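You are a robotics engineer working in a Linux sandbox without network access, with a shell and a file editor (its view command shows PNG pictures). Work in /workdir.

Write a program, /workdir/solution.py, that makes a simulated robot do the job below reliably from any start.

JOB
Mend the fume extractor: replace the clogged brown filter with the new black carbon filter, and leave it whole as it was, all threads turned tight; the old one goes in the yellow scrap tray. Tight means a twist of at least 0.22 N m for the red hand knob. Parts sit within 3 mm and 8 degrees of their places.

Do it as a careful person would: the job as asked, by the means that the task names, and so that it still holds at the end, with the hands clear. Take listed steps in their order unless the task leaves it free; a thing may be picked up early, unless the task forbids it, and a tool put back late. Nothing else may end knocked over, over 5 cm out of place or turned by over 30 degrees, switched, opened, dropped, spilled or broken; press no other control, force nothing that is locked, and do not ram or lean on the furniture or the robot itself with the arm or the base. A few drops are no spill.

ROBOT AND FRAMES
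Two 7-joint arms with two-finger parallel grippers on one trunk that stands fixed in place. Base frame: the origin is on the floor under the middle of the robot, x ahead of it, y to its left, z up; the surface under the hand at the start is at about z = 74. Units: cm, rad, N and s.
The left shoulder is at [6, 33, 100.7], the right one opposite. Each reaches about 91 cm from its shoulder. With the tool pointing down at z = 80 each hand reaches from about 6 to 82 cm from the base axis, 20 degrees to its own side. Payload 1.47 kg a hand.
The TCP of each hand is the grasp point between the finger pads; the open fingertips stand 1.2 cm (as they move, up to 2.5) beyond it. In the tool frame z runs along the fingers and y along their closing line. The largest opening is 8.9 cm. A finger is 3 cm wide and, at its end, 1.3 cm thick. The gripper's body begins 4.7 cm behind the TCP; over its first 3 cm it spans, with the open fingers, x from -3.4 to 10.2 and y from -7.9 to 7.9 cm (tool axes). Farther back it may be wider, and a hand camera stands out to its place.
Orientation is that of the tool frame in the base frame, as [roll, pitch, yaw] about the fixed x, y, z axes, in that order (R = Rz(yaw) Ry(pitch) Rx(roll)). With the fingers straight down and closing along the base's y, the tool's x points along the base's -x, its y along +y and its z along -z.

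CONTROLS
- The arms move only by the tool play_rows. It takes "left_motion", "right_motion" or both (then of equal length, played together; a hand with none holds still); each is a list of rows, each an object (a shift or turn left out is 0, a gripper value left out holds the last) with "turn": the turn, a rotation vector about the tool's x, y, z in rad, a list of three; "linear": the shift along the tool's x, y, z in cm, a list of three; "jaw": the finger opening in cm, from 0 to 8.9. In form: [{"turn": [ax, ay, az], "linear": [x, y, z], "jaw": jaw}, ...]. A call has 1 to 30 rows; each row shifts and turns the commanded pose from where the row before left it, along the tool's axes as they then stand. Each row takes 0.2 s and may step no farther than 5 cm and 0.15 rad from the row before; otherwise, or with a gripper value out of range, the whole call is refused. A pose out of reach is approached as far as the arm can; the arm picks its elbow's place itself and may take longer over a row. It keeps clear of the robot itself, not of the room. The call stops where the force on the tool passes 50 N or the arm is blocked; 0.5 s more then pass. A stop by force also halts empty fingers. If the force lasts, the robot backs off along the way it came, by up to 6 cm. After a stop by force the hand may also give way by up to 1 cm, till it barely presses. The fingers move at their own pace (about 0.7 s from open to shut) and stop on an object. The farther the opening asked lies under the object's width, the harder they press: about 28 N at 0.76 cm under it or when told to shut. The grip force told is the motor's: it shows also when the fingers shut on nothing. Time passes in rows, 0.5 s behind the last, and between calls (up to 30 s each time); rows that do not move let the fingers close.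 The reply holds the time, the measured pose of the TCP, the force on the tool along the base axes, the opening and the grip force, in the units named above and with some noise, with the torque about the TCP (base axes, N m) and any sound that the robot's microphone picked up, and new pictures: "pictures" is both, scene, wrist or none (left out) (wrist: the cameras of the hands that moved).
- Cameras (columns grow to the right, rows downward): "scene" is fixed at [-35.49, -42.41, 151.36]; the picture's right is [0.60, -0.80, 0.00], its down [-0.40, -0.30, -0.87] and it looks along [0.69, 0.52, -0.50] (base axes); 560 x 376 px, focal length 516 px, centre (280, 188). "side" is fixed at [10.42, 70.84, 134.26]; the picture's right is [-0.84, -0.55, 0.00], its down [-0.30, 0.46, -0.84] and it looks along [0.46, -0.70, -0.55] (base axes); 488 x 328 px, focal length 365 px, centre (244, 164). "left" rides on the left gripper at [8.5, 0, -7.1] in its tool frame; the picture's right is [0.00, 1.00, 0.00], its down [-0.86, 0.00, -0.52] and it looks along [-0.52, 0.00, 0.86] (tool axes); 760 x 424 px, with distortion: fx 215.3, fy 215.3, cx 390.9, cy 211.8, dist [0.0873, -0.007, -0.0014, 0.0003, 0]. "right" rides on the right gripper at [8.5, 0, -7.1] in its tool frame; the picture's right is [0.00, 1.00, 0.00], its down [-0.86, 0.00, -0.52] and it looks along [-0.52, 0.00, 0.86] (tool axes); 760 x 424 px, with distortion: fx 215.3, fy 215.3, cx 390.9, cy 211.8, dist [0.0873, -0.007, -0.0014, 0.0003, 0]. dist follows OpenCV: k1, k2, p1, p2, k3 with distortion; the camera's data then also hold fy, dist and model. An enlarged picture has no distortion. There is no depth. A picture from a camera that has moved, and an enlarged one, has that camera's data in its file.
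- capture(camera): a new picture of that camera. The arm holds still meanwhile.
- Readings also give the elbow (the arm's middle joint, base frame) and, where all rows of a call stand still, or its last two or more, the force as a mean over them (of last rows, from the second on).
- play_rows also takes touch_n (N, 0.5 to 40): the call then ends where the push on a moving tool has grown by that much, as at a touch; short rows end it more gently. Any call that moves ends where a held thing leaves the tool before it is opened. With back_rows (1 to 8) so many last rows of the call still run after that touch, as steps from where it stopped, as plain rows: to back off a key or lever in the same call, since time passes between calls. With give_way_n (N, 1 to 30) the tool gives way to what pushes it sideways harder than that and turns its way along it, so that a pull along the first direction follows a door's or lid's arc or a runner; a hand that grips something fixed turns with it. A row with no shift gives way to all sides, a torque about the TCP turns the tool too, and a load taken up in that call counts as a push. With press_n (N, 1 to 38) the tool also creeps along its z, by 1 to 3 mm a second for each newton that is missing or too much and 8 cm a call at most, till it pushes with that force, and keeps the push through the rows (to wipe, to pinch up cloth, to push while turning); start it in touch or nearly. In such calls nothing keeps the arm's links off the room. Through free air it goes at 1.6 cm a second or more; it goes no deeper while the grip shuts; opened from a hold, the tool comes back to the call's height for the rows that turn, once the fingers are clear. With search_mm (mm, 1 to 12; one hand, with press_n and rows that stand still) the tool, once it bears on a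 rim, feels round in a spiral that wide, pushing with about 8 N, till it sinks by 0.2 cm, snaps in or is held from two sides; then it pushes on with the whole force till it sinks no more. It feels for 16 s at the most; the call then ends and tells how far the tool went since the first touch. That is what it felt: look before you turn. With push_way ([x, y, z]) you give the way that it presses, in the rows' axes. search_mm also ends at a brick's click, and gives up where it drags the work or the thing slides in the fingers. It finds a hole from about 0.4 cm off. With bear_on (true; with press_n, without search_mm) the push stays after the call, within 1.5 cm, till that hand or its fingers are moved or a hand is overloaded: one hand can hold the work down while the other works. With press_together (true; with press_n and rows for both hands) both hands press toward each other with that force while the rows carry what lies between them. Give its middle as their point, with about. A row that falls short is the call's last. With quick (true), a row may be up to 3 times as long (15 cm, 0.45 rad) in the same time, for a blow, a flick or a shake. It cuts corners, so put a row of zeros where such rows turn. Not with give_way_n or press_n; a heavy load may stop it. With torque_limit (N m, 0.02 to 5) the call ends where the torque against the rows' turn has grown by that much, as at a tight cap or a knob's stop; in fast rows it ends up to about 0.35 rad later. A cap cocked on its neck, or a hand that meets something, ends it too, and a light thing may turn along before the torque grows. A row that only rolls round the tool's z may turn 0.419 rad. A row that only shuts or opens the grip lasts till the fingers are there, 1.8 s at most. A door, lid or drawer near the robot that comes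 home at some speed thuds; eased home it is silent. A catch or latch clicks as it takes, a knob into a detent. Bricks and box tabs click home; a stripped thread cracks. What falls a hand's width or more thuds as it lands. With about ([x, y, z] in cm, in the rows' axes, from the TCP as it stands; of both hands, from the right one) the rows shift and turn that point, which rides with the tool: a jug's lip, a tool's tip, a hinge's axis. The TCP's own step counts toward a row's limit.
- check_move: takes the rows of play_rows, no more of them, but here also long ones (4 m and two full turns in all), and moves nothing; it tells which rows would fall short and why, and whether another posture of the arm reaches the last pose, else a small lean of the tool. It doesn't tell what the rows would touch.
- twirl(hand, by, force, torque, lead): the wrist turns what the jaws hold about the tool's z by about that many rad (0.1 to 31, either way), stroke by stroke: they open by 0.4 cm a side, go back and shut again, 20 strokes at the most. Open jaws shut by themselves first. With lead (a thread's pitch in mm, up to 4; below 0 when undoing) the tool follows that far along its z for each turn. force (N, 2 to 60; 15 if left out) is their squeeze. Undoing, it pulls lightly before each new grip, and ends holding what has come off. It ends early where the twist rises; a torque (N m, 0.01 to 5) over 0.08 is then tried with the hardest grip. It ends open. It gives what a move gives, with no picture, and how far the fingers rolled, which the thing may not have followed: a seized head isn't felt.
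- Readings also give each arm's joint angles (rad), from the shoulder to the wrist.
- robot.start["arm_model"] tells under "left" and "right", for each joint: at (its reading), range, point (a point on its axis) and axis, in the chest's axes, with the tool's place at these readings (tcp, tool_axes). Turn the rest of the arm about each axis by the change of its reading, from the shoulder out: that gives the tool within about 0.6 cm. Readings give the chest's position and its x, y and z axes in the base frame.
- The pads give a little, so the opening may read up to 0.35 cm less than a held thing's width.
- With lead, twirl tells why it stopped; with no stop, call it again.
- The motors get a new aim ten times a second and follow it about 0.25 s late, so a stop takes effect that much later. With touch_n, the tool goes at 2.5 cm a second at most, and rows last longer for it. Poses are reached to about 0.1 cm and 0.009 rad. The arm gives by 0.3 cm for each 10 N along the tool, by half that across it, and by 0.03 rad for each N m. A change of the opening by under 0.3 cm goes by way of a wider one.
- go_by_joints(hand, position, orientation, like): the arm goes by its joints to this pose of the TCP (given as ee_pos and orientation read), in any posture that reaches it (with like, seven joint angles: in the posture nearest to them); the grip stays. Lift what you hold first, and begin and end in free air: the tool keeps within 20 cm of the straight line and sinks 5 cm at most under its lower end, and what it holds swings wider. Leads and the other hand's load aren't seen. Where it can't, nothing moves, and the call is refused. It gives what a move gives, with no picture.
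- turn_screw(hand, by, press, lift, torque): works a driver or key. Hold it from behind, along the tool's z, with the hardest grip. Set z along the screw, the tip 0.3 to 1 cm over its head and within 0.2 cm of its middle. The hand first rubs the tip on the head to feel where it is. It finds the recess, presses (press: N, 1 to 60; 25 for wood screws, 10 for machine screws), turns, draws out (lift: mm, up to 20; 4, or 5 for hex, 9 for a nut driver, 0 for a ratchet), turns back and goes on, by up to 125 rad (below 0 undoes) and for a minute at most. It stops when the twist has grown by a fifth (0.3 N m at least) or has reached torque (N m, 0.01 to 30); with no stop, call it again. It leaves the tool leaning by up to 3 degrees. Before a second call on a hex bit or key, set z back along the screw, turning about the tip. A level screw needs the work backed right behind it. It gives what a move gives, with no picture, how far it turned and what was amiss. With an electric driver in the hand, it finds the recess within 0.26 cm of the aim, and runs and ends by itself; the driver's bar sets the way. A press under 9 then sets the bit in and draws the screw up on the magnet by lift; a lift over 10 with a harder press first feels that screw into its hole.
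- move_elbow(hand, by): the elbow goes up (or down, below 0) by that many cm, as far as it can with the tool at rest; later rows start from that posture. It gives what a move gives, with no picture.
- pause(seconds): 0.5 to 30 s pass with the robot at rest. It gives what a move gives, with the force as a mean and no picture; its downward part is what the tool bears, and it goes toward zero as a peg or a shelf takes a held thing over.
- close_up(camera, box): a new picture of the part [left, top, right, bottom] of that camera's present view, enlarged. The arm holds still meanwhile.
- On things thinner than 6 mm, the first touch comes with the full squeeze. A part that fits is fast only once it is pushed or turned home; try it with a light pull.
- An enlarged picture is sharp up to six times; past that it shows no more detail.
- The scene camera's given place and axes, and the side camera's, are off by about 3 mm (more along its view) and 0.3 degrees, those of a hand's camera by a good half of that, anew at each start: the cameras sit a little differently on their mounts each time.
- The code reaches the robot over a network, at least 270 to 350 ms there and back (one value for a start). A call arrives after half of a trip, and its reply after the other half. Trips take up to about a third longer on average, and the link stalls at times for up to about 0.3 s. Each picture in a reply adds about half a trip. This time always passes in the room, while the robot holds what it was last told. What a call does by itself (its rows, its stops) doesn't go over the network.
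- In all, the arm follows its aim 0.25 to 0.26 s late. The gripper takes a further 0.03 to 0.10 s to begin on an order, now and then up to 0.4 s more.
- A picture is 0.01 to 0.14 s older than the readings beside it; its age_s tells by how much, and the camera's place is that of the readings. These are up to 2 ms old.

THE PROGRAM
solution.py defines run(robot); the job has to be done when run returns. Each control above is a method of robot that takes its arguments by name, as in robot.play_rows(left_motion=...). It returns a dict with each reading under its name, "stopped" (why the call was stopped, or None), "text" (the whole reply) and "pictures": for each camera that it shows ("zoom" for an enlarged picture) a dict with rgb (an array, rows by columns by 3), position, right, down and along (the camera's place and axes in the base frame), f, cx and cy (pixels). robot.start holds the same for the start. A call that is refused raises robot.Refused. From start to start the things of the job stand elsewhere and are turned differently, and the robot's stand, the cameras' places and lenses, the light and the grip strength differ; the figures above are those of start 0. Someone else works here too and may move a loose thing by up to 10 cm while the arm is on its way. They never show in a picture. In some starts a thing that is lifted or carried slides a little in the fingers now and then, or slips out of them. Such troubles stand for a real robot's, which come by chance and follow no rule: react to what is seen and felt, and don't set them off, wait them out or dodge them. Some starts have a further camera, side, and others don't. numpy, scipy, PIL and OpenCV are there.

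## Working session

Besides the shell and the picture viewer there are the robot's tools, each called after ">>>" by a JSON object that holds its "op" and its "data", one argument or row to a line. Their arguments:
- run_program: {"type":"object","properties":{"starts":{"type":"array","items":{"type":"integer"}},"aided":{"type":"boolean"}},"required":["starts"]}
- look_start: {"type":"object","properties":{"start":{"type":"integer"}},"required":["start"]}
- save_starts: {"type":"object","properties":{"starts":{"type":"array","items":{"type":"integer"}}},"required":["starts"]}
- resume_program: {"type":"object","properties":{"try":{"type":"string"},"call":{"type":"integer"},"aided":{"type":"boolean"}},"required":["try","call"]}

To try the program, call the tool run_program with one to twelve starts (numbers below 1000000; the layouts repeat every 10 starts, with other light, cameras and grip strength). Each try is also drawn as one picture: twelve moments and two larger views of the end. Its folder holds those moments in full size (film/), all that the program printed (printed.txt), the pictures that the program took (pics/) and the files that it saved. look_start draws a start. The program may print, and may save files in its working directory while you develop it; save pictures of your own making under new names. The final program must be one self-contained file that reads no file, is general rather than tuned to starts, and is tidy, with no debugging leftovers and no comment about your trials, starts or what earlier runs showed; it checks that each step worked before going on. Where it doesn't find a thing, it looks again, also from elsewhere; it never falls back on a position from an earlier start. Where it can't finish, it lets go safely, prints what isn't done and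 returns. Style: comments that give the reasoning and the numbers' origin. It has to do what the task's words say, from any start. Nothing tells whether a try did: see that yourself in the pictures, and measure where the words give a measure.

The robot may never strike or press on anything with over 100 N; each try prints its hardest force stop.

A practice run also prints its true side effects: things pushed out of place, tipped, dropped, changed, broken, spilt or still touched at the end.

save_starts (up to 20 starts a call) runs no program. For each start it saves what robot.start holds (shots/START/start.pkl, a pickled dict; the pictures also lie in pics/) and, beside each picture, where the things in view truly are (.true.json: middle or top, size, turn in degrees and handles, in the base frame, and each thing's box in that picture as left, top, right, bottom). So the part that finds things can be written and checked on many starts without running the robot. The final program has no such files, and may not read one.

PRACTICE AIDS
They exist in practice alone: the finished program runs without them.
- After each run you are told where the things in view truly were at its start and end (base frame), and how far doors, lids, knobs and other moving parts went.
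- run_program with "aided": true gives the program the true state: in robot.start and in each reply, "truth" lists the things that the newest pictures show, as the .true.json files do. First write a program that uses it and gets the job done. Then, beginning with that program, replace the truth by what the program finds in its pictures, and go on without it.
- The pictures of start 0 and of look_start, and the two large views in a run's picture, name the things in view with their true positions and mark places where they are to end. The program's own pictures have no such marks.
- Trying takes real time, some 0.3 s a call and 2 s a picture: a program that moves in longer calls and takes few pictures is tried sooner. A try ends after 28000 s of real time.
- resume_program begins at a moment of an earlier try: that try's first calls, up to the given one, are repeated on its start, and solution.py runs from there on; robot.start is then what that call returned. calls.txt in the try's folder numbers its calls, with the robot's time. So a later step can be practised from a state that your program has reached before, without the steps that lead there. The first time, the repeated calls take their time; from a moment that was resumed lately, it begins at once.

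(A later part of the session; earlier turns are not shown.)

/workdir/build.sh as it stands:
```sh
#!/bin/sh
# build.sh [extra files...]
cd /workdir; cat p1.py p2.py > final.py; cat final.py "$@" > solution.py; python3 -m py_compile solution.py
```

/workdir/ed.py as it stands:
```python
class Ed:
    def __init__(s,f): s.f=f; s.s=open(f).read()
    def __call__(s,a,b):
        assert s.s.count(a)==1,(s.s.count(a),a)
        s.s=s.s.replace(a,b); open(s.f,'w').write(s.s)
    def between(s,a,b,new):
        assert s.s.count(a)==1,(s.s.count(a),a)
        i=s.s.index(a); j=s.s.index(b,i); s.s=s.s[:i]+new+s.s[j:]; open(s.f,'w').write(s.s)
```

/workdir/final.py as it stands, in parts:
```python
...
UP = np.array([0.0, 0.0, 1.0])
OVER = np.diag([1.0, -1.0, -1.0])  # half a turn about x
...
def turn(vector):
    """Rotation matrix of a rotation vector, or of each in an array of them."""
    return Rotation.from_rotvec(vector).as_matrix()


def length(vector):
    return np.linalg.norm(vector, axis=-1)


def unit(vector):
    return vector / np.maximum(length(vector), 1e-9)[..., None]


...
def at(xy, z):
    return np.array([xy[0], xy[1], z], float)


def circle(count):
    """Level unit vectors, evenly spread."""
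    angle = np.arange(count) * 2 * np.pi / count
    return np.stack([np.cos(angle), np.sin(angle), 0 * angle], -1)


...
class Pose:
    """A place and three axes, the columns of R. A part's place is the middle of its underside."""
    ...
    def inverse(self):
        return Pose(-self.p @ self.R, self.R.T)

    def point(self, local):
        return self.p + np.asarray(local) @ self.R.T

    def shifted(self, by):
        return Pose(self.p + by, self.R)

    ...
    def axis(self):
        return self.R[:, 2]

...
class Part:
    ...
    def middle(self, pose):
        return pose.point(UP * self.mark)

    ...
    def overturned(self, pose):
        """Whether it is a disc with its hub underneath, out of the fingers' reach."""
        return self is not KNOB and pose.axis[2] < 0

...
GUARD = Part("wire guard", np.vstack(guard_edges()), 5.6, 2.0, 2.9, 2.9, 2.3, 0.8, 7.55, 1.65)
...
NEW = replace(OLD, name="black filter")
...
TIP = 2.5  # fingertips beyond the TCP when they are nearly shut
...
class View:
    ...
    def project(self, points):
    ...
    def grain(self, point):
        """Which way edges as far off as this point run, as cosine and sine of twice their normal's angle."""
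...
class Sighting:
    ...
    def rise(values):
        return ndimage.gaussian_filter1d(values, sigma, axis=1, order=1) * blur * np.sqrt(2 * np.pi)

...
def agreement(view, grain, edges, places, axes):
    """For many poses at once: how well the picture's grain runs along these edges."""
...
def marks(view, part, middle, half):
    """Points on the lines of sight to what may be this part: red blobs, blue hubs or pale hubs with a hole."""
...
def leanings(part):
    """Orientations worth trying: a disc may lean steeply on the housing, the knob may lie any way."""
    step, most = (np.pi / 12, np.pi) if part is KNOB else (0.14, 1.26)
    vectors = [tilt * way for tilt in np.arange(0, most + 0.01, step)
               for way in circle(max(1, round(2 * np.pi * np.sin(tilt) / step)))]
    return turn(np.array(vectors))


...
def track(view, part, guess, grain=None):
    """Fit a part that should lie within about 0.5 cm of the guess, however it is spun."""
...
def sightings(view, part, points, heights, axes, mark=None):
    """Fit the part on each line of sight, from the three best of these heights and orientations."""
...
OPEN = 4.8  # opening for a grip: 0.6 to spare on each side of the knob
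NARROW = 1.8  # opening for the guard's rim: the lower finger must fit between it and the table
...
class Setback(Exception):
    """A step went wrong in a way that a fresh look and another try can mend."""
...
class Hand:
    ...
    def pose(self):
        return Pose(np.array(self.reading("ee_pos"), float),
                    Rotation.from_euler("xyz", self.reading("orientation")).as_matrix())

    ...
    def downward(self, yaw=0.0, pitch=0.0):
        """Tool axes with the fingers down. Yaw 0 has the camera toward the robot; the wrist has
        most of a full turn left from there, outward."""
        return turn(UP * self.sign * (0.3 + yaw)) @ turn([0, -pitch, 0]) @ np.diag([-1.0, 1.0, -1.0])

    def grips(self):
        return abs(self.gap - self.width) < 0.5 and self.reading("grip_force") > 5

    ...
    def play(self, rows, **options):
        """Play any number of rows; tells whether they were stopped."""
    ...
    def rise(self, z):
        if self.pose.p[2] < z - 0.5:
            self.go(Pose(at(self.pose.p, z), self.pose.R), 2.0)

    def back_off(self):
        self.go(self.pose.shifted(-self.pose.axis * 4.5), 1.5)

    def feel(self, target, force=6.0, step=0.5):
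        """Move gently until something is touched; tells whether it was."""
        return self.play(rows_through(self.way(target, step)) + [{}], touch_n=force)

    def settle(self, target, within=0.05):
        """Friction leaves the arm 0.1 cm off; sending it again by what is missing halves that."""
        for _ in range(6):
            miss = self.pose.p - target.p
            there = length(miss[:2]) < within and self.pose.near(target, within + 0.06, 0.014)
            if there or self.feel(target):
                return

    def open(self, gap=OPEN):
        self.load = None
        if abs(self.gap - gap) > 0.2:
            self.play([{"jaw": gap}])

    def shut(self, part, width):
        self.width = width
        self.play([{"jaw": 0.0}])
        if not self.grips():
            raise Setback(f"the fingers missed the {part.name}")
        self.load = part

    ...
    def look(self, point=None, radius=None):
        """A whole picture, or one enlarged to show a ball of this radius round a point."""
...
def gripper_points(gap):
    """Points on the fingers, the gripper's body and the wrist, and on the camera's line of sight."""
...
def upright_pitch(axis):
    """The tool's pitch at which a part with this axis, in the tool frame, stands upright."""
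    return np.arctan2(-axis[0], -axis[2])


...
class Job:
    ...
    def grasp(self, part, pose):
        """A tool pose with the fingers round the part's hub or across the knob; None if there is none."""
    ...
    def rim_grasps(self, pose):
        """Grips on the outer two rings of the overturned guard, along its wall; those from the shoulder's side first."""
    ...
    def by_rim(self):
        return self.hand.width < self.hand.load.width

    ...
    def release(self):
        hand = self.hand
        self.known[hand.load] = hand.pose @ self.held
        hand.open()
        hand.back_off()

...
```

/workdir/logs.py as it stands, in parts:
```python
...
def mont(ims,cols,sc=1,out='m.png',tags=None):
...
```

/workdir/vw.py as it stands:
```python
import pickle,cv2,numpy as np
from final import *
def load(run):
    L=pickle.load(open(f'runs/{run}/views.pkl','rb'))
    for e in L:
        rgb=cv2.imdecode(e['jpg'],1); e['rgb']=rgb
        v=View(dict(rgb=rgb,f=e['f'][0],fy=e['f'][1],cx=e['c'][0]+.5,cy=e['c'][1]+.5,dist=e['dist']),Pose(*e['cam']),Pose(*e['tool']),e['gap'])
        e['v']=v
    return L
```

```bash
cd /workdir && for d in runs/018_start*; do echo $d; cat $d/res.txt; awk '/DROP/{c++} c>=1' $d/trace.txt | cut -c1-190 | grep -v "survey\|let_go\|scan black\|check " | head -50; done
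```

```text
runs/018_start30
0 n81 at [-13.  -5.   1.] tilt 180 -> ok 128s tilt 0
1 n145 at [  3. -26.   1.] tilt 180 -> ok 74s tilt 0
DROP 0 n81 at [-13.  -5.   1.] tilt 180
81  298.8 bring wire guard
85  304.4 scan wire guard 
85  304.4 see wire guard None
87  312.0 scan wire guard 0.91 [47.17  5.97 75.36] tilt 178.5 spin 150  TRUE [47.1, 5.9, 75.5] 180 13.0
89  328.9 see wire guard [47.2   5.94 75.38] tilt 178.4 spin -102  TRUE [47.1, 5.9, 75.5] 180 13.0
90  328.9 grasp [42.2  9.  77. ] tool tilt 48 toward 150 cam -122 clear 0.6
93  339.0 scan wire guard 0.67 [47.14  5.95 75.49] tilt 178.7 spin -147  TRUE [47.1, 5.9, 75.5] 180 13.0
93  339.0 see wire guard [47.14  5.95 75.49] tilt 178.7 spin -87  TRUE [47.1, 5.9, 75.5] 180 13.0
93  339.0 pick wire guard
94  339.0 grasp [42.3  9.1 77.3] tool tilt 46 toward 146 cam -123 clear 0.9
   96  352.8 play_ [39.6, 10.87, 80.46] F [0.8, 0.7, -0.5] gap 1.82 j [0.9, 0.3, -0.4, 3.0, -0.1, -0.9, -1.4] 
   101  359.9 play_ [42.86, 8.89, 77.52] F [0.2, -0.1, 6.8] gap 0.55 j [0.9, 0.5, -0.3, 2.8, -0.1, -1.0, -1.4] 
103  361.3 check_grip held [ 0.88 -3.42  3.5 ] [46.13  5.57 77.71] tilt 172.8 spin 170  TRUE [47.0, 6.0, 76.7] 169 14.0
103  361.3 park
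   107  373.7 play_ [43.65, 12.2, 82.39] F [0.7, -0.4, 0.2] gap 0.48 j [1.3, 1.2, -0.8, 1.3, -0.1, 1.9, -2.4] stopped in row 13 (left hand): the force on the tool changed by as much as was a
   108  375.1 play_ [43.65, 12.18, 82.4] F [0.6, -0.9, -0.4] gap 4.76 j [1.3, 1.2, -0.8, 1.3, -0.1, 1.9, -2.4] 
109  376.9 set_down [43.02068727 10.98515631 74.07123381] True
110  376.9 scan wire guard 0.56 [51.56 22.7  74.94] tilt 149.4 spin -5  TRUE [43.8, 13.1, 78.6] 43 46.0
110  376.9 see wire guard [51.56 22.7  74.94] tilt 149.4 spin -65  TRUE [43.8, 13.1, 78.6] 43 46.0
Trying again: the wire guard is not in place yet.
116  398.8 scan wire guard 
116  398.8 see wire guard None
118  401.6 scan wire guard 0.87 [45.09 10.76 75.59] tilt 0.9 spin -6  TRUE [45.1, 10.7, 75.4] 0 54.0
120  419.1 see wire guard [45.15 10.72 75.47] tilt 0.4 spin 114  TRUE [45.1, 10.7, 75.4] 0 54.0
121  419.1 grasp [45.1 10.7 78.6] tool tilt 0 toward -180 cam -165 clear 3.0
124  426.5 see wire guard [45.14 10.68 75.47] tilt 0.0 spin 114  TRUE [45.1, 10.7, 75.4] 0 54.0
128  431.9 see wire guard [45.15 10.74 75.44] tilt 0.5 spin 114  TRUE [45.1, 10.7, 75.4] 0 54.0
129  431.9 grasp [45.1 10.7 78.6] tool tilt 0 toward -180 cam -165 clear 3.0
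131  437.9 see wire guard [45.14 10.72 75.43] tilt 0.0 spin 114  TRUE [45.1, 10.7, 75.4] 0 54.0
131  437.9 pick wire guard
132  437.9 grasp [45.1 10.7 78.6] tool tilt 0 toward -180 cam -165 clear 3.0
   136  445.2 play_ [45.08, 10.73, 78.56] F [0.0, 0.3, 0.7] gap 2.3 j [1.3, 0.4, -0.8, 2.3, 0.4, 0.6, -2.7] 
138  446.6 check_grip held [-0.02  0.01  4.5 ] [45.04 10.71 77.45] tilt 0.0 spin 114  TRUE [45.2, 10.7, 77.3] 0 54.0
   140  451.8 play_ [59.55, 3.83, 91.74] F [0.1, -0.1, 0.1] gap 0.0 j [1.1, 0.7, -0.8, 1.5, 0.5, 1.2, -2.7] stopped in row 5 (left hand): the held thing left the tool; the commanded pose is 
setup the wire guard slipped out of the fingers
   141  452.8 play_ [59.55, 3.84, 91.73] F [-0.2, -0.1, 0.0] gap 0.0 j [1.1, 0.7, -0.8, 1.5, 0.5, 1.2, -2.7] stopped in row 1 (left hand): the held thing left the tool; the commanded pose is
   142  454.2 play_ [59.55, 3.84, 91.74] F [0.0, 0.6, -0.3] gap 4.86 j [1.1, 0.7, -0.8, 1.5, 0.5, 1.2, -2.7] 
DROP 1 n145 at [  3. -26.   1.] tilt 180
145  457.4 bring wire guard
149  462.4 scan wire guard 
149  462.4 see wire guard None
151  464.8 scan wire guard 0.81 [ 63.34 -14.82  75.42] tilt 179.2 spin 161  TRUE [63.2, -14.8, 75.5] 180 -27.0
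153  483.2 see wire guard [ 63.32 -14.88  75.42] tilt 179.8 spin -76  TRUE [63.2, -14.8, 75.5] 180 -27.0
154  483.2 grasp [ 57.6 -13.5  77.2] tool tilt 47 toward 167 cam -103 clear 0.8
157  493.6 scan wire guard 0.74 [ 63.26 -14.83  75.5 ] tilt 179.4 spin -80  TRUE [63.2, -14.8, 75.5] 180 -27.0
157  493.6 see wire guard [ 63.26 -14.83  75.5 ] tilt 179.4 spin 160  TRUE [63.2, -14.8, 75.5] 180 -27.0
157  493.6 pick wire guard
158  493.6 grasp [ 57.5 -13.6  77.2] tool tilt 47 toward 168 cam -102 clear 0.8
   159  507.1 play_ [54.52, -12.78, 80.31] F [0.6, 0.4, -0.3] gap 1.84 j [1.6, 1.0, -0.8, 1.9, 0.7, -0.1, -1.2] 
runs/018_start37
0 n84 at [ -6.  47. -72.] tilt 180
DROP 0 n84 at [ -6.  47. -72.] tilt 180
84  309.7 bring wire guard
88  315.4 scan wire guard 
88  315.4 see wire guard None
90  324.6 scan wire guard 
91  324.6 scan wire guard 
92  324.6 scan wire guard 
94  364.2 scan wire guard 
95  364.2 scan wire guard 
96  364.2 scan wire guard 
98  403.9 scan wire guard 
99  403.9 scan wire guard 
100  403.9 scan wire guard 
102  442.7 scan wire guard 
103  442.7 scan wire guard 
104  442.7 scan wire guard 
106  481.5 scan wire guard 
107  481.5 scan wire guard 
108  481.5 scan wire guard 
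110  516.5 scan wire guard 
111  516.5 scan wire guard 
112  516.5 scan wire guard 
114  562.5 bring wire guard
   115  563.9 play_ [30.14, 45.08, 111.94] F [-0.4, 0.4, 0.3] gap 4.83 j [0.7, -1.0, -0.6, 2.1, -0.5, 1.8, -2.6] 
119  571.6 scan wire guard 
119  571.6 see wire guard None
121  579.9 scan wire guard 
122  579.9 scan wire guard 
123  579.9 scan wire guard 
125  622.1 scan wire guard 
126  622.1 scan wire guard 
127  622.1 scan wire guard 
129  664.5 scan wire guard 
130  664.5 scan wire guard 
131  664.5 scan wire guard 
133  693.6 scan wire guard 
134  693.6 scan wire guard 
135  693.6 scan wire guard 
137  729.8 scan wire guard 
138  729.8 scan wire guard 
139  729.8 scan wire guard 
141  772.9 scan wire guard 
142  772.9 scan wire guard 
143  772.9 scan wire guard 
EXC Unfinished('the wire guard is not to be found within reach of either hand')
Traceback (most recent call last):
  File "solution.py", line 1444, in run
    try: globals().get('_experiment', _run)(_P)
         ~~~~~~~~~~~~~~~~~~~~~~~~~~~~~~~~~~^^^^
  File "solution.py", line 1470, in _experiment
```

```bash
cd /workdir && awk '/DROP 1/{c++} c>=1' runs/018_start30/trace.txt | cut -c1-190 | grep -v "survey\|let_go\|scan black" | tail -22; cat > t10.py <<'E'
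import vw, logs
from final import *
ims=[];tags=[]
L=vw.load('018_start30')
for e in L:
    if e['n'] in range(93,111) or e['n'] in range(157,175):
        t=e['T']['wire guard']; im=e['rgb'].copy(); v=e['v']
        pts=v.tool.point(gripper_points(v.gap)[:150])
        for q in v.project(pts): cv2.circle(im,tuple(int(x) for x in q),1,(0,255,0),-1)
        ims.append(im); tags.append(f"{e['n']} {e['by']}")
logs.mont(ims,3,0.62,tags=tags)
E
python3 t10.py
```

```text
DROP 1 n145 at [  3. -26.   1.] tilt 180
145  457.4 bring wire guard
149  462.4 scan wire guard 
149  462.4 see wire guard None
151  464.8 scan wire guard 0.81 [ 63.34 -14.82  75.42] tilt 179.2 spin 161  TRUE [63.2, -14.8, 75.5] 180 -27.0
153  483.2 see wire guard [ 63.32 -14.88  75.42] tilt 179.8 spin -76  TRUE [63.2, -14.8, 75.5] 180 -27.0
154  483.2 grasp [ 57.6 -13.5  77.2] tool tilt 47 toward 167 cam -103 clear 0.8
157  493.6 scan wire guard 0.74 [ 63.26 -14.83  75.5 ] tilt 179.4 spin -80  TRUE [63.2, -14.8, 75.5] 180 -27.0
157  493.6 see wire guard [ 63.26 -14.83  75.5 ] tilt 179.4 spin 160  TRUE [63.2, -14.8, 75.5] 180 -27.0
157  493.6 pick wire guard
158  493.6 grasp [ 57.5 -13.6  77.2] tool tilt 47 toward 168 cam -102 clear 0.8
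   159  507.1 play_ [54.52, -12.78, 80.31] F [0.6, 0.4, -0.3] gap 1.84 j [1.6, 1.0, -0.8, 1.9, 0.7, -0.1, -1.2] 
   163  512.9 play_ [57.69, -13.55, 77.51] F [0.8, -0.5, 2.6] gap 0.6 j [1.5, 1.1, -0.8, 1.8, 0.7, -0.1, -1.2] 
165  514.3 check_grip held [-1.7  -3.65  6.04] [ 64.4  -13.73  76.31] tilt 162.0 spin -145  TRUE [63.0, -14.8, 76.5] 170 -27.0
165  514.3 park
   169  527.9 play_ [42.49, 9.92, 82.62] F [0.4, 0.2, 0.1] gap 0.39 j [1.4, 1.2, -0.8, 1.3, 0.0, 1.9, -2.4] stopped in row 15 (left hand): the force on the tool changed by as much as was ask
   170  529.3 play_ [42.49, 9.92, 82.62] F [-0.3, 0.5, -0.2] gap 4.76 j [1.4, 1.2, -0.8, 1.3, 0.0, 1.9, -2.4] 
171  531.1 set_down [43.02068727 11.48515631 74.07123381] True
172  531.1 scan wire guard 0.75 [42.12 12.49 75.49] tilt 0.1 spin -1  TRUE [42.1, 12.5, 75.4] 0 119.0
172  531.1 see wire guard [42.12 12.49 75.49] tilt 0.1 spin 59  TRUE [42.1, 12.5, 75.4] 0 119.0
```

View /workdir/m.png

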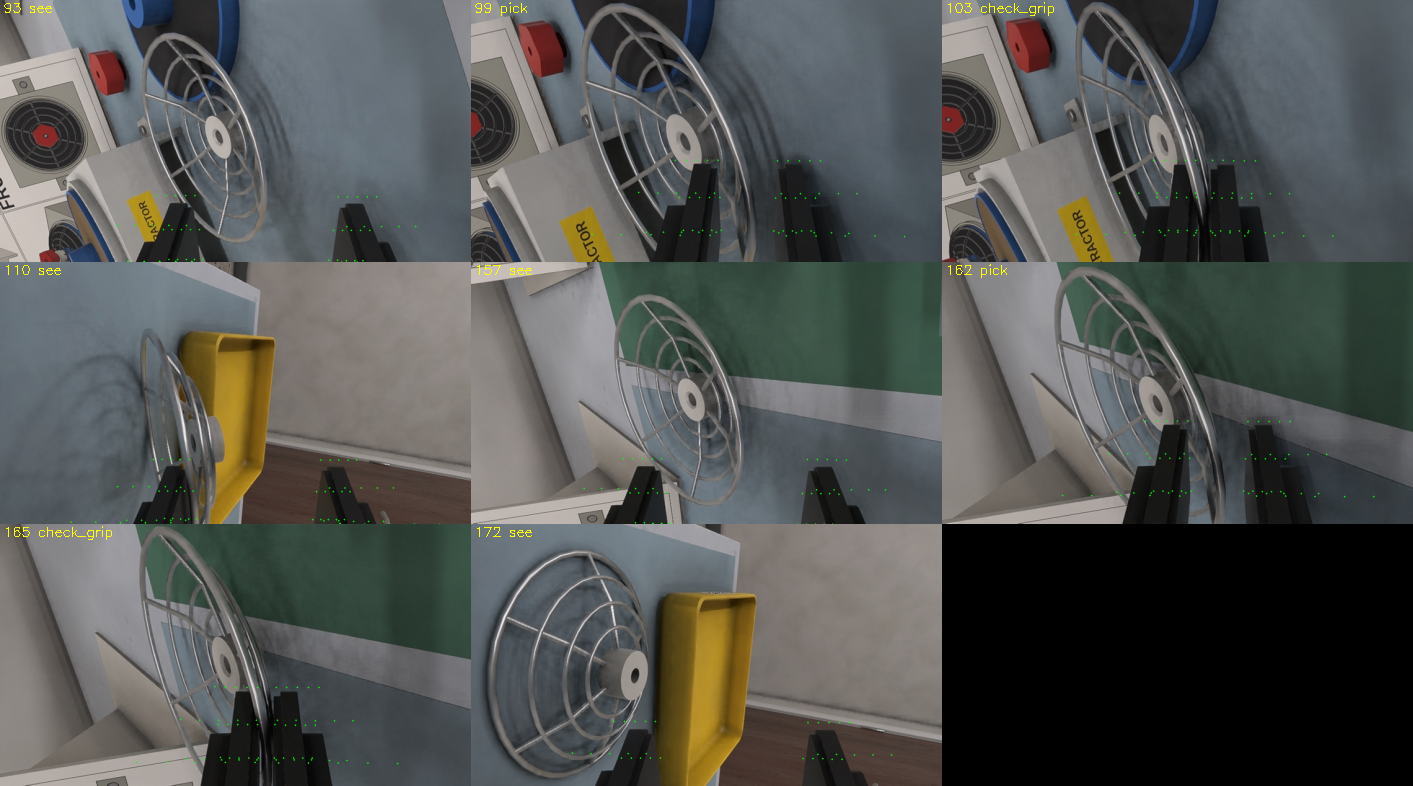

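```bash
cd /workdir && cat > t12.py <<'E'
import vw, time
from final import *
for run,part,nm in (('016_start50',NEW,'black carbon filter'),('016_start36',NEW,'black carbon filter')):
    L=vw.load(run); c=[e for e in L if nm in e['T'] and e['T'][nm]['tilt']>100]
    for e in c[2:]:
        t=e['T'][nm]; v=e['v']; c0=np.array(t['centre'])
        pts=marks(v,part,c0,10); true=Pose(c0+UP*1.3,OVER)
        f=track(v,part,true)
        g=v.grain(c0)
        print(run,e['n'],np.round(pts,1).tolist(),'track',round(f.quality,2),np.round(f.pose.p-true.p,2),'agree',agreement(v,g,part.edges[::2],f.pose.p[None],f.pose.R[None]).round(2))
        fits=sightings(v,part,pts,74+np.arange(-0.5,12,1.0)+2.6,leanings(part)@OVER,0.0)
        print('    ',[(round(f.quality,2),np.round(f.pose.p-true.p,1).tolist(),round(np.degrees(f.pose.tilt))) for f in fits])
E
python3 t12.py
```

```text
016_start50 291 [[42.9, -4.0, 75.3]] track 0.86 [ 0.   -0.01  0.11] agree [0.84]
     [(0.0, [-3.7, -1.2, 10.5], 108), (0.0, [-3.7, -1.2, 10.5], 108), (0.0, [-3.7, -1.2, 10.5], 108)]
016_start50 293 [[43.1, -3.9, 75.3]] track 0.86 [ 0.01 -0.04  0.08] agree [0.83]
     [(0.0, [-3.7, -1.1, 7.5], 108), (0.0, [-3.7, -1.1, 7.5], 116), (0.0, [-3.7, -1.1, 7.5], 108)]
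016_start50 295 [[42.3, -3.5, 75.3]] track 0.87 [ 0.07 -0.06  0.03] agree [0.84]
     [(0.87, [0.1, -0.1, 0.0], 180), (0.0, [1.0, -3.9, 7.5], 108), (0.0, [1.0, -3.9, 7.5], 116)]
016_start36 132 [[32.9, 0.2, 75.3], [33.0, 0.2, 75.3]] track 0.86 [-0.03 -0.04  0.1 ] agree [0.85]
     [(0.86, [-0.0, -0.0, 0.1], 180), (0.86, [-0.0, -0.0, 0.1], 180), (0.0, [-3.7, -1.0, 10.5], 108), (0.0, [-3.7, -1.0, 10.5], 108), (0.0, [-3.6, -1.0, 10.5], 108), (0.0, [-3.6, -1.0, 10.5], 108)]
016_start36 134 [[33.1, 0.2, 75.3]] track 0.86 [-0.06 -0.03  0.02] agree [0.83]
     [(0.0, [-3.7, -1.1, 7.5], 108), (0.0, [-3.7, -1.1, 7.5], 108), (0.0, [-3.7, -1.1, 7.5], 116)]
016_start36 136 [[32.4, 0.7, 75.3]] track 0.88 [ 0.03 -0.06  0.01] agree [0.84]
     [(0.0, [0.8, -3.9, 7.5], 108), (0.0, [0.8, -3.9, 7.5], 108), (0.0, [0.8, -3.9, 7.5], 108)]
```

```bash
cd /workdir && cat > e.py <<'E'
from ed import Ed
e=Ed('p1.py')
e('''    return (seen * (cosine * (v * v - u * u) - sine * 2 * u * v)).sum(1) / np.maximum(seen.sum(1), 1)''',
'''    matches = seen * (cosine * (v * v - u * u) - sine * 2 * u * v)
    return matches.sum(1) / np.maximum(seen.sum(1), len(edges) / 3)  # a pose that shows few edges proves little''')
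e('''@dataclass(eq=False)
class Part:''','''@dataclass
class Rim:
    """How an overturned disc is pinched at its rim. A bite gives the radius and height in the disc
    of the point between the fingertips, and the fingers' slope to the disc's plane."""
    opening: float  # the lower finger must fit in between the disc and the table
    bite: tuple  # as the fingers go in
    shut: tuple  # once the squeeze has swung the disc into line with the pads
    width: float
    lift: float  # by which it is off the table after that swing


def pinch(out, side, radius, z, slope):
    """The tool's pose in a disc's frame for a bite from this direction, with the camera to this side."""
    along, across = np.sin(slope) * UP - np.cos(slope) * out, side * np.cross(UP, out)
    return Pose(radius * out + z * UP - TIP * along, np.column_stack([across, np.cross(along, across), along]))


@dataclass(eq=False)
class Part:''')
e('''    recess: float = 0.0  # height of the hub's lower face
''','''    recess: float = 0.0  # height of the hub's lower face
    rim: Rim = None
''')
e('''2.3, 0.8, 7.55, 1.65)''','''2.3, 0.8, 7.55, 1.65,
             Rim(1.8, (4.0, 1.4, 0.75), (3.85, 1.3, 0.58), 0.55, 3.0))''')
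e('''2.3, 1.3, 6.6)''','''2.3, 1.3, 6.6, 0.0,
           Rim(3.1, (3.8, 0.65, 0.75), (4.5, 0.5, 0.0), 1.0, 8.0))''')
e('''TIP = 2.5  # fingertips beyond the TCP when they are nearly shut
''','')
e('''OVER = np''','''TIP = 2.5  # fingertips beyond the TCP when they are nearly shut
OVER = np''')

e=Ed('p2.py')
e('''NARROW = 1.8  # opening for the guard's rim: the lower finger must fit between it and the table
''','')
e('''if self.load is not None and (not self.grips() or "left the tool" in (self.reply["stopped"] or "")):''',"if self.load is not None and not self.grips():")
e('''    def shut(self, part, width):
        self.width = width
        self.play([{"jaw": 0.0}])
        if not self.grips():
''','''    def shut(self, part, width, lift=0.0):
        self.width = width
        self.play([{"jaw": 0.0}])
        self.rise(self.pose.p[2] + lift)
        if not self.grips():
''')
e("-0.5, NARROW), None)","-0.5, part.rim.opening), None)")
e("self.rim_grasps(pose), part","self.rim_grasps(part, pose), part")
e.between('''    def rim_grasps(self, pose):''','''    def cross_grasps''','''    def rim_grasps(self, part, pose):
        """Slanting grips all round an overturned disc, those from the shoulder's side first."""
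        tools = [pose @ pinch(out, side, *part.rim.bite) for out in circle(24) for side in (1, -1)]
        return sorted(tools, key=lambda tool: -tool.axis[:2] @ unit(pose.p[:2] - self.hand.shoulder))

''')
e.between('''        hand.open(NARROW''','''        fit = track(hand.look(part.middle(pose), 5.5), part, pose)''','''        hand.open(part.rim.opening if part.overturned(pose) else OPEN)
        hand.settle(grasp.shifted(-grasp.axis * 2.5), 0.15)
        touched = hand.feel(grasp)
        if length(hand.pose.p - grasp.p) > (0.35 if touched else 1.0):
            raise Setback(f"the fingers did not get down to the {part.name}")
        if part.overturned(pose):  # the camera sees it edge on from here: the gap alone tells of the grip
            hand.shut(part, part.rim.width, part.rim.lift)
            self.held = pinch(circle(1)[0], np.sign(pose.axis @ grasp.R[:, 1]), *part.rim.shut).inverse()
            return
''')
e("hand.shut(part, 0.3 if part.overturned(pose) else part.width)","hand.shut(part, part.width)")
e.between('''        Held by the rim, the guard''','''        else:
            tool = Pose(np.zeros(3), self.hand.downward(yaw, laying''','''        A disc held by its rim is stood on its far edge, leaning 1.0 from upright: its weight
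        brings it down right side up from anywhere up to 1.35.
        """
        part = self.hand.load
        if self.by_rim():
            _, aside, along = self.held.axis
            slant = np.arctan2(aside, -along) - np.sign(aside) * 1.0
            tool = Pose(np.zeros(3), self.hand.downward(yaw) @ turn([-slant, 0, 0]))
            spot = spot + 0.8 * part.radius * unit(at(tool.axis, 0))  # it falls toward the hand
''')
e('''        self.release()
        return True
''','''        self.release()
        if self.by_rim(part):  # it rides down on the lower finger until that is drawn right back
            hand.back_off()
            self.known[part] = Pose(spot)
        return True
''')
e('''    def by_rim(self):
        return self.hand.width < self.hand.load.width
''','''    def by_rim(self, part):
        return self.hand.width < part.width
''')
e("        if self.by_rim():","        if self.by_rim(part):")
e("or self.by_rim() else","or self.by_rim(hand.load) else")
e('''        return abs(upright_pitch(self.held.axis)) > 0.35''','''        return abs(upright_pitch(self.held.axis)) > 0.35 or self.by_rim(self.hand.load)''')
e=Ed('dev.py')
e("NARROW if","a[0].rim.opening if")
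E
python3 e.py && ./build.sh && python3 t12.py && python3 - <<'E'
from final import *
for side in (1,-1):
    for part in (GUARD,NEW):
        pose=Pose(np.array([0,0,part.height]),OVER); g=pose@pinch(circle(6)[1],side,*part.rim.bite)
        s=np.sign(pose.axis@g.R[:,1]); held=pinch(circle(1)[0],s,*part.rim.shut).inverse()
        print(side,s,np.round(g.p,2),np.round((g@held).p,2),np.degrees((g@held).tilt).round(), np.round((g.inverse()@pose).axis,2), np.round(held.axis,2))
E
```

```text
016_start50 291 [[42.9, -4.0, 75.3]] track 0.86 [ 0.   -0.01  0.11] agree [0.84]
     [(0.86, [0.0, -0.0, 0.1], 180), (0.86, [0.0, -0.0, 0.1], 180), (0.86, [0.0, -0.0, 0.1], 180)]
016_start50 293 [[43.1, -3.9, 75.3]] track 0.86 [ 0.01 -0.04  0.08] agree [0.83]
     [(0.86, [0.0, -0.0, 0.1], 180), (0.86, [0.0, -0.0, 0.1], 180), (0.86, [0.0, -0.0, 0.1], 180)]
016_start50 295 [[42.3, -3.5, 75.3]] track 0.87 [ 0.07 -0.06  0.03] agree [0.84]
     [(0.87, [0.1, -0.1, 0.0], 180), (0.87, [0.1, -0.1, 0.0], 180), (0.87, [0.1, -0.1, 0.0], 180)]
016_start36 132 [[32.9, 0.2, 75.3], [33.0, 0.2, 75.3]] track 0.86 [-0.03 -0.04  0.1 ] agree [0.85]
     [(0.86, [-0.0, -0.0, 0.1], 180), (0.86, [-0.0, -0.0, 0.1], 180), (0.86, [-0.0, -0.0, 0.1], 180), (0.86, [-0.0, -0.0, 0.1], 180), (0.86, [-0.0, -0.0, 0.1], 180), (0.86, [-0.0, -0.0, 0.1], 180)]
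016_start36 134 [[33.1, 0.2, 75.3]] track 0.86 [-0.06 -0.03  0.02] agree [0.83]
     [(0.86, [-0.1, -0.0, 0.0], 180), (0.86, [-0.1, -0.0, 0.0], 180), (0.86, [-0.1, -0.0, 0.0], 180)]
016_start36 136 [[32.4, 0.7, 75.3]] track 0.88 [ 0.03 -0.06  0.01] agree [0.84]
     [(0.88, [0.0, -0.1, 0.0], 180), (0.88, [0.0, -0.1, 0.0], 180), (0.88, [0.0, -0.1, 0.0], 180)]
1 -1.0 [ 2.91 -5.05  3.2 ] [ 2.17 -3.76 -2.55] 76.0 [ 0.   -0.73  0.68] [-0.    0.84  0.55]
1 -1.0 [ 2.81 -4.88  3.65] [ 0.42 -0.73 -1.48] 43.0 [ 0.   -0.73  0.68] [-0.  1.  0.]
-1 1.0 [ 2.91 -5.05  3.2 ] [ 2.17 -3.76 -2.55] 76.0 [0.   0.73 0.68] [ 0.   -0.84  0.55]
-1 1.0 [ 2.81 -4.88  3.65] [ 0.42 -0.73 -1.48] 43.0 [0.   0.73 0.68] [ 0. -1.  0.]
```

```bash
cd /workdir && sed -i 's/pinch(circle(1)\[0\], np.sign(pose.axis/pinch(circle(1)[0], -np.sign(pose.axis/' p2.py && sed -i 's/a = np.radians(rng.choice(.*)); u = /a = np.radians(rng.choice([rng.uniform(-115, -80), rng.uniform(-180, -160)])); u = /; s/^_SEED, _N, _PART = .*/_SEED, _N, _PART = 0, 4, NEW/' ex6.py && ./build.sh dev.py ex6.py
```

```text
(no output)
```

>>> {"op": "run_program", "data": {
  "starts": [30,37],
  "aided": true
}}

```text
start 30: the program ran to its end; ended at 655 s after 291 calls; force stops 0; side effects: none; picture: runs/019_start30/film.png
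truly, at the start (base frame, cm): black carbon filter middle [47.7, -1.9, 75.3], turned 130.0 degrees; wire guard middle [60.5, 11.0, 83.0], turned -90.0 degrees; red hand knob middle [60.5, 11.0, 85.5], turned -90.0 degrees; clogged brown filter middle [60.5, 11.0, 81.9], turned -90.0 degrees; fume scrap top [46.5, 27.5, 74.4], turned -90.0 degrees; yellow scrap tray middle [46.5, 27.5, 75.5], turned -90.0 degrees; brown probe block middle [39.7, -20.5, 75.2], turned -84.0 degrees; brown probe block middle [39.7, -25.3, 75.2], turned -90.0 degrees; brown probe block middle [39.7, -30.1, 75.2], turned -83.0 degrees; clear press plate middle [48.5, -30.0, 75.6], turned -90.0 degrees; white end stop middle [58.0, -23.0, 75.6], turned -90.0 degrees; brown probe block middle [39.7, -34.9, 75.2], turned -96.0 degrees
truly, at the end (base frame, cm): black carbon filter middle [47.6, -1.4, 75.3], turned -144.0 degrees; wire guard middle [42.1, 11.7, 75.4], turned -92.0 degrees; red hand knob middle [60.1, -2.9, 75.0], turned 152.0 degrees; clogged brown filter middle [46.5, 27.7, 75.7], turned -93.0 degrees; fume scrap top [46.5, 27.5, 74.4], turned -90.0 degrees; brown probe block middle [39.7, -20.5, 75.2], turned -84.0 degrees; white end stop middle [58.0, -23.0, 75.6], turned -90.0 degrees; brown probe block middle [39.7, -25.3, 75.2], turned -90.0 degrees; clear press plate middle [48.5, -30.0, 75.6], turned -90.0 degrees; yellow scrap tray middle [46.5, 27.5, 75.5], turned -90.0 degrees; white end stop middle [66.2, -24.0, 75.6], turned 90.0 degrees; brown probe block middle [39.7, -30.1, 75.2], turned -83.0 degrees; brown probe block middle [39.7, -34.9, 75.2], turned -96.0 degrees; leaflet middle [82.0, 10.9, 87.3], turned -102.0 degrees; brown probe block middle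 [39.7, -44.5, 75.2], turned -92.0 degrees; brown probe block middle [39.7, -39.7, 75.2], turned -89.0 degrees

start 37: the program ran to its end; ended at 613 s after 272 calls; force stops 0; side effects: none; picture: runs/019_start37/film.png
truly, at the start (base frame, cm): black carbon filter middle [45.7, -9.6, 75.3], turned 133.0 degrees; wire guard middle [60.5, -4.0, 83.0], turned -90.0 degrees; red hand knob middle [60.5, -4.0, 85.5], turned -90.0 degrees; clogged brown filter middle [60.5, -4.0, 81.9], turned -90.0 degrees; fume scrap top [46.5, 12.5, 74.4], turned -90.0 degrees; brown probe block middle [39.7, -35.5, 75.2], turned -84.0 degrees; brown probe block middle [39.7, -40.3, 75.2], turned -90.0 degrees; yellow scrap tray middle [46.5, 12.5, 75.5], turned -90.0 degrees; white end stop middle [58.0, -38.0, 75.6], turned -90.0 degrees; clear press plate middle [48.5, -45.0, 75.6], turned -90.0 degrees; brown probe block middle [39.7, -45.1, 75.2], turned -83.0 degrees; brown probe block middle [39.7, -49.9, 75.2], turned -96.0 degrees; white end stop middle [66.2, -39.0, 75.6], turned 90.0 degrees; brown probe block middle [39.7, -54.7, 75.2], turned -89.0 degrees
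truly, at the end (base frame, cm): black carbon filter middle [42.5, -13.0, 75.3], turned 36.0 degrees; wire guard middle [52.9, -22.1, 75.4], turned -89.0 degrees; red hand knob middle [42.1, 0.5, 75.0], turned -153.0 degrees; clogged brown filter middle [46.7, 12.7, 75.7], turned -87.0 degrees; fume scrap top [46.5, 12.5, 74.4], turned -90.0 degrees; brown probe block middle [39.7, -35.5, 75.2], turned -84.0 degrees; yellow scrap tray middle [46.5, 12.5, 75.5], turned -90.0 degrees; brown probe block middle [39.7, -40.3, 75.2], turned -90.0 degrees; white end stop middle [58.0, -38.0, 75.6], turned -90.0 degrees; brown probe block middle [39.7, -45.1, 75.2], turned -83.0 degrees; clear press plate middle [48.5, -45.0, 75.6], turned -90.0 degrees; white end stop middle [66.2, -39.0, 75.6], turned 90.0 degrees; brown probe block middle [39.7, -49.9, 75.2], turned -96.0 degrees; brown probe block middle [39.7, -54.7, 75.2], turned -89.0 degrees; leaflet middle [87.3, -5.1, 87.3], turned -78.0 degrees
```

```bash
cd /workdir && for d in runs/019_start*; do echo $d; cat $d/res.txt; awk '/DROP.*tilt 1[5-8][0-9]/{c++} c>=1' $d/trace.txt | cut -c1-190 | grep -v "survey\|let_go\|check " | head -40; done
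```

```text
runs/019_start30
0 n130 at [ -3. -18.   1.] tilt 175 -> ok 47s tilt 0
1 n178 at [ -9. -19.   1.] tilt 180 -> ok 38s tilt 0
2 n222 at [ -9. -18.   1.] tilt 180 -> ok 37s tilt 0
3 n267 at [-10.  -3.   5.] tilt 45 -> ok 42s tilt 0
DROP 0 n130 at [ -3. -18.   1.] tilt 175
130  382.6 bring black filter
132  384.3 scan black filter 0.90 [57.82 -7.46 74.75] tilt 175.5 spin -43  TRUE [57.6, -7.3, 75.4] 175 -122.0
134  389.1 see black filter [57.52 -7.25 75.55] tilt 175.1 spin -52  TRUE [57.6, -7.3, 75.4] 175 -122.0
135  389.1 grasp [52.8 -4.3 78. ] tool tilt 46 toward 151 cam -124 clear 1.1
138  398.8 see black filter [57.48 -7.27 75.45] tilt 175.3 spin -43  TRUE [57.6, -7.3, 75.4] 175 -122.0
138  398.8 pick black filter
139  398.8 grasp [53.7 -3.2 78. ] tool tilt 45 toward 135 cam -139 clear 1.1
   143  410.6 play_ [51.62, -1.1, 81.37] F [0.0, 0.3, -0.1] gap 3.05 j [1.1, 0.6, -0.7, 2.3, -0.8, -0.7, -0.9] 
   146  415.8 play_ [53.92, -3.32, 78.46] F [-0.7, 0.3, 4.0] gap 1.76 j [1.0, 0.7, -0.6, 2.2, -0.8, -0.7, -0.9] 
147  417.6 park
   151  425.4 play_ [47.71, -4.46, 85.02] F [0.3, 0.0, 0.2] gap 1.0 j [0.5, 1.0, 0.6, 1.0, -0.7, 1.8, -1.8] stopped in row 11 (left hand): the force on the tool changed by as much as was ask
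   152  426.9 play_ [47.69, -4.49, 85.02] F [-0.6, -0.8, 1.2] gap 4.74 j [0.5, 1.0, 0.6, 1.0, -0.7, 1.8, -1.8] 
154  429.9 set_down [47.51748442 -4.01356502 74.02707077] True
155  429.9 scan black filter 1.00 [46.67 -1.63 75.44] tilt 0.1 spin -0  TRUE [46.7, -1.6, 75.3] 0 -179.0
155  429.9 see black filter [46.67 -1.63 75.44] tilt 0.1 spin -0  TRUE [46.7, -1.6, 75.3] 0 -179.0
159  436.3 see black filter [46.66 -1.59 75.46] tilt 0.2 spin 0  TRUE [46.7, -1.6, 75.3] 0 -179.0
160  436.3 grasp [46.7 -1.6 78. ] tool tilt 0 toward -180 cam -165 clear 2.4
162  442.5 see black filter [46.64 -1.59 75.39] tilt 0.2 spin 1  TRUE [46.7, -1.6, 75.3] 0 -179.0
162  442.5 pick black filter
163  442.5 grasp [46.6 -1.6 77.9] tool tilt 0 toward -180 cam -165 clear 2.4
   168  451.0 play_ [46.63, -1.65, 77.86] F [-0.7, 0.2, 0.2] gap 2.42 j [0.3, 0.5, 0.4, 2.0, -0.3, 0.7, -2.0] 
170  452.4 check_grip held [-0.04 -0.02  3.81] [46.64 -1.67 77.3 ] tilt 0.0 spin 1  TRUE [46.7, -1.6, 77.3] 0 -179.0
   174  459.5 play_ [58.67, 3.77, 89.48] F [0.3, 1.1, -0.2] gap 4.81 j [0.2, 0.5, 0.4, 1.5, -0.2, 1.1, -2.2] 
DROP 1 n178 at [ -9. -19.   1.] tilt 180
178  465.8 bring black filter
180  467.4 scan black filter 0.89 [51.77 -8.06 74.86] tilt 179.1 spin 158  TRUE [51.7, -8.0, 75.3] 180 156.0
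182  471.9 see black filter [51.63 -7.94 75.44] tilt 179.8 spin -13  TRUE [51.7, -8.0, 75.3] 180 156.0
183  471.9 grasp [47.7 -3.9 77.8] tool tilt 47 toward 135 cam -135 clear 1.0
186  482.2 see black filter [51.58 -7.98 75.33] tilt 179.5 spin 137  TRUE [51.7, -8.0, 75.3] 180 156.0
186  482.2 pick black filter
187  482.2 grasp [47.7 -4.  77.7] tool tilt 47 toward 134 cam -135 clear 0.9
   188  484.5 play_ [45.18, -1.73, 80.96] F [-0.8, 0.1, 0.8] gap 3.04 j [-0.7, 0.9, 1.2, 2.4, -2.4, 0.5, 0.1] 
   191  490.0 play_ [47.68, -4.11, 78.03] F [-0.3, -0.6, 4.4] gap 1.81 j [-0.5, 1.0, 1.1, 2.2, -2.5, 0.5, 0.0] 
192  491.8 park
   196  499.0 play_ [47.67, -4.42, 85.08] F [-0.5, -0.3, 0.7] gap 0.99 j [0.4, 1.1, 0.9, 1.0, -0.9, 1.9, -1.7] stopped in row 11 (left hand): the force on the tool changed by as much as was 
   197  500.4 play_ [47.67, -4.45, 85.08] F [0.4, 0.5, 0.1] gap 4.85 j [0.4, 1.1, 0.9, 1.0, -0.9, 1.9, -1.7] 
199  503.4 set_down [47.51748442 -4.01356502 74.02707077] True
200  503.4 scan black filter 1.00 [47.27 -2.36 75.44] tilt 0.0 spin 0  TRUE [47.3, -2.3, 75.3] 0 -96.0
200  503.4 see black filter [47.27 -2.36 75.44] tilt 0.0 spin 0  TRUE [47.3, -2.3, 75.3] 0 -96.0
runs/019_start37
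0 n126 at [ -1. -12.   4.] tilt 37 -> ok 43s tilt 0
1 n176 at [-13.  -2.   1.] tilt 0 -> ok 12s tilt 0
2 n207 at [-20.   1.   1.] tilt 172 -> ok 41s tilt 0
3 n251 at [-14.  -2.   1.] tilt 0 -> ok 31s tilt 0
DROP 2 n207 at [-20.   1.   1.] tilt 172
207  505.6 bring black filter
209  507.3 scan black filter 1.00 [40.53 -2.9  76.24] tilt 1.9 spin 3  TRUE [40.6, -2.9, 75.4] 172 166.0
211  511.5 scan black filter 0.85 [40.54 -2.81 75.57] tilt 172.3 spin -69  TRUE [40.6, -2.9, 75.4] 172 166.0
211  511.5 see black filter [40.54 -2.81 75.57] tilt 172.3 spin -69  TRUE [40.6, -2.9, 75.4] 172 166.0
212  511.5 grasp [36.3  0.8 78. ] tool tilt 46 toward 143 cam 46 clear 1.1
215  524.1 see black filter [40.55 -2.76 75.54] tilt 172.4 spin -63  TRUE [40.6, -2.9, 75.4] 172 166.0
215  524.1 pick black filter
216  524.1 grasp [36.3  0.9 78. ] tool tilt 46 toward 143 cam 46 clear 1.1
   217  526.3 play_ [33.59, 2.82, 81.12] F [0.0, 0.1, 0.4] gap 3.04 j [0.7, 0.5, 0.6, 2.1, -1.0, 1.3, 1.2] 
   220  531.5 play_ [36.44, 0.93, 78.2] F [-0.9, -1.6, 6.4] gap 1.9 j [0.7, 0.5, 0.5, 2.1, -1.1, 1.2, 1.2] 
221  533.3 park
   225  542.0 play_ [43.65, -10.6, 84.58] F [-0.7, 0.2, 0.2] gap 0.99 j [0.1, 0.5, 0.6, 1.8, -0.6, 1.5, -1.9] stopped in row 12 (right hand): the force on the tool changed by as much as was 
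   226  543.4 play_ [43.67, -10.58, 84.6] F [0.2, -0.7, 0.7] gap 4.75 j [0.1, 0.5, 0.6, 1.8, -0.6, 1.5, -1.9] 
228  547.0 set_down [ 43.53652082 -11.00033513  74.00214828] True
229  547.0 scan black filter 1.00 [ 43.46 -12.58  75.45] tilt 0.2 spin 1  TRUE [43.4, -12.7, 75.3] 0 45.0
229  547.0 see black filter [ 43.46 -12.58  75.45] tilt 0.2 spin 1  TRUE [43.4, -12.7, 75.3] 0 45.0
232  552.0 see black filter [ 43.43 -12.64  75.48] tilt 0.0 spin 1  TRUE [43.4, -12.7, 75.3] 0 45.0
233  552.0 grasp [ 43.4 -12.6  78. ] tool tilt 0 toward -180 cam 165 clear 2.5
235  558.4 see black filter [ 43.4  -12.63  75.4 ] tilt 0.0 spin 3  TRUE [43.4, -12.7, 75.3] 0 45.0
235  558.4 pick black filter
236  558.4 grasp [ 43.4 -12.6  77.9] tool tilt 0 toward -180 cam 165 clear 2.4
   241  566.5 play_ [43.33, -12.64, 77.89] F [0.2, 0.8, 0.2] gap 2.39 j [-0.1, 0.2, 0.6, 2.4, -0.3, 0.5, -2.2] 
243  567.9 check_grip held [-0.01 -0.01  3.81] [ 43.33 -12.59  77.37] tilt 0.0 spin 3  TRUE [43.4, -12.6, 77.4] 0 45.0
   247  575.0 play_ [53.74, -5.77, 89.07] F [0.2, 0.4, -0.6] gap 4.78 j [-0.1, 0.4, 0.6, 1.8, -0.3, 1.0, -2.2] 
DROP 3 n251 at [-14.  -2.   1.] tilt 0
251  581.0 bring black filter
253  582.6 scan black filter 0.86 [46.5  -5.74 74.29] tilt 1.9 spin -2  TRUE [46.3, -5.7, 75.3] 0 36.0
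255  586.3 see black filter [46.31 -5.6  75.45] tilt 0.0 spin -1  TRUE [46.3, -5.7, 75.3] 0 36.0
256  586.3 grasp [46.3 -5.6 77.9] tool tilt 0 toward -180 cam 165 clear 1.8
258  592.6 see black filter [46.26 -5.62 75.4 ] tilt 0.0 spin 1  TRUE [46.3, -5.7, 75.3] 0 36.0
258  592.6 pick black filter
259  592.6 grasp [46.3 -5.6 77.9] tool tilt 0 toward -180 cam 165 clear 1.7
   263  599.5 play_ [46.22, -5.67, 77.87] F [0.5, 0.0, -0.7] gap 2.43 j [0.0, 0.4, 0.6, 2.2, -0.4, 0.7, -2.0] 
265  600.9 check_grip held [0.01 0.   3.79] [46.27 -5.69 77.46] tilt 0.0 spin 1  TRUE [46.4, -5.7, 77.4] 0 36.0
265  600.9 park
   269  608.9 play_ [42.41, -12.95, 77.91] F [-0.6, 0.4, 0.8] gap 2.43 j [-0.0, 0.2, 0.5, 2.4, -0.2, 0.5, -2.2] stopped in row 11 (right hand): the force on the tool changed by as much as wa
   270  610.3 play_ [42.4, -12.95, 77.9] F [-0.1, 0.7, 0.0] gap 4.82 j [-0.0, 0.2, 0.5, 2.4, -0.2, 0.5, -2.2] 
271  612.0 set_down [ 42.53652082 -13.00033513  74.00214828] True
272  612.0 see black filter [ 42.41 -12.95  75.41] tilt 0.0 spin 3  TRUE [42.5, -13.0, 75.3] 0 36.0
```

```bash
cd /workdir && sed -i 's/^_SEED, _N, _PART = .*/_SEED, _N, _PART = 1, 4, GUARD/' ex6.py && ./build.sh dev.py ex6.py
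```

```text
(no output)
```

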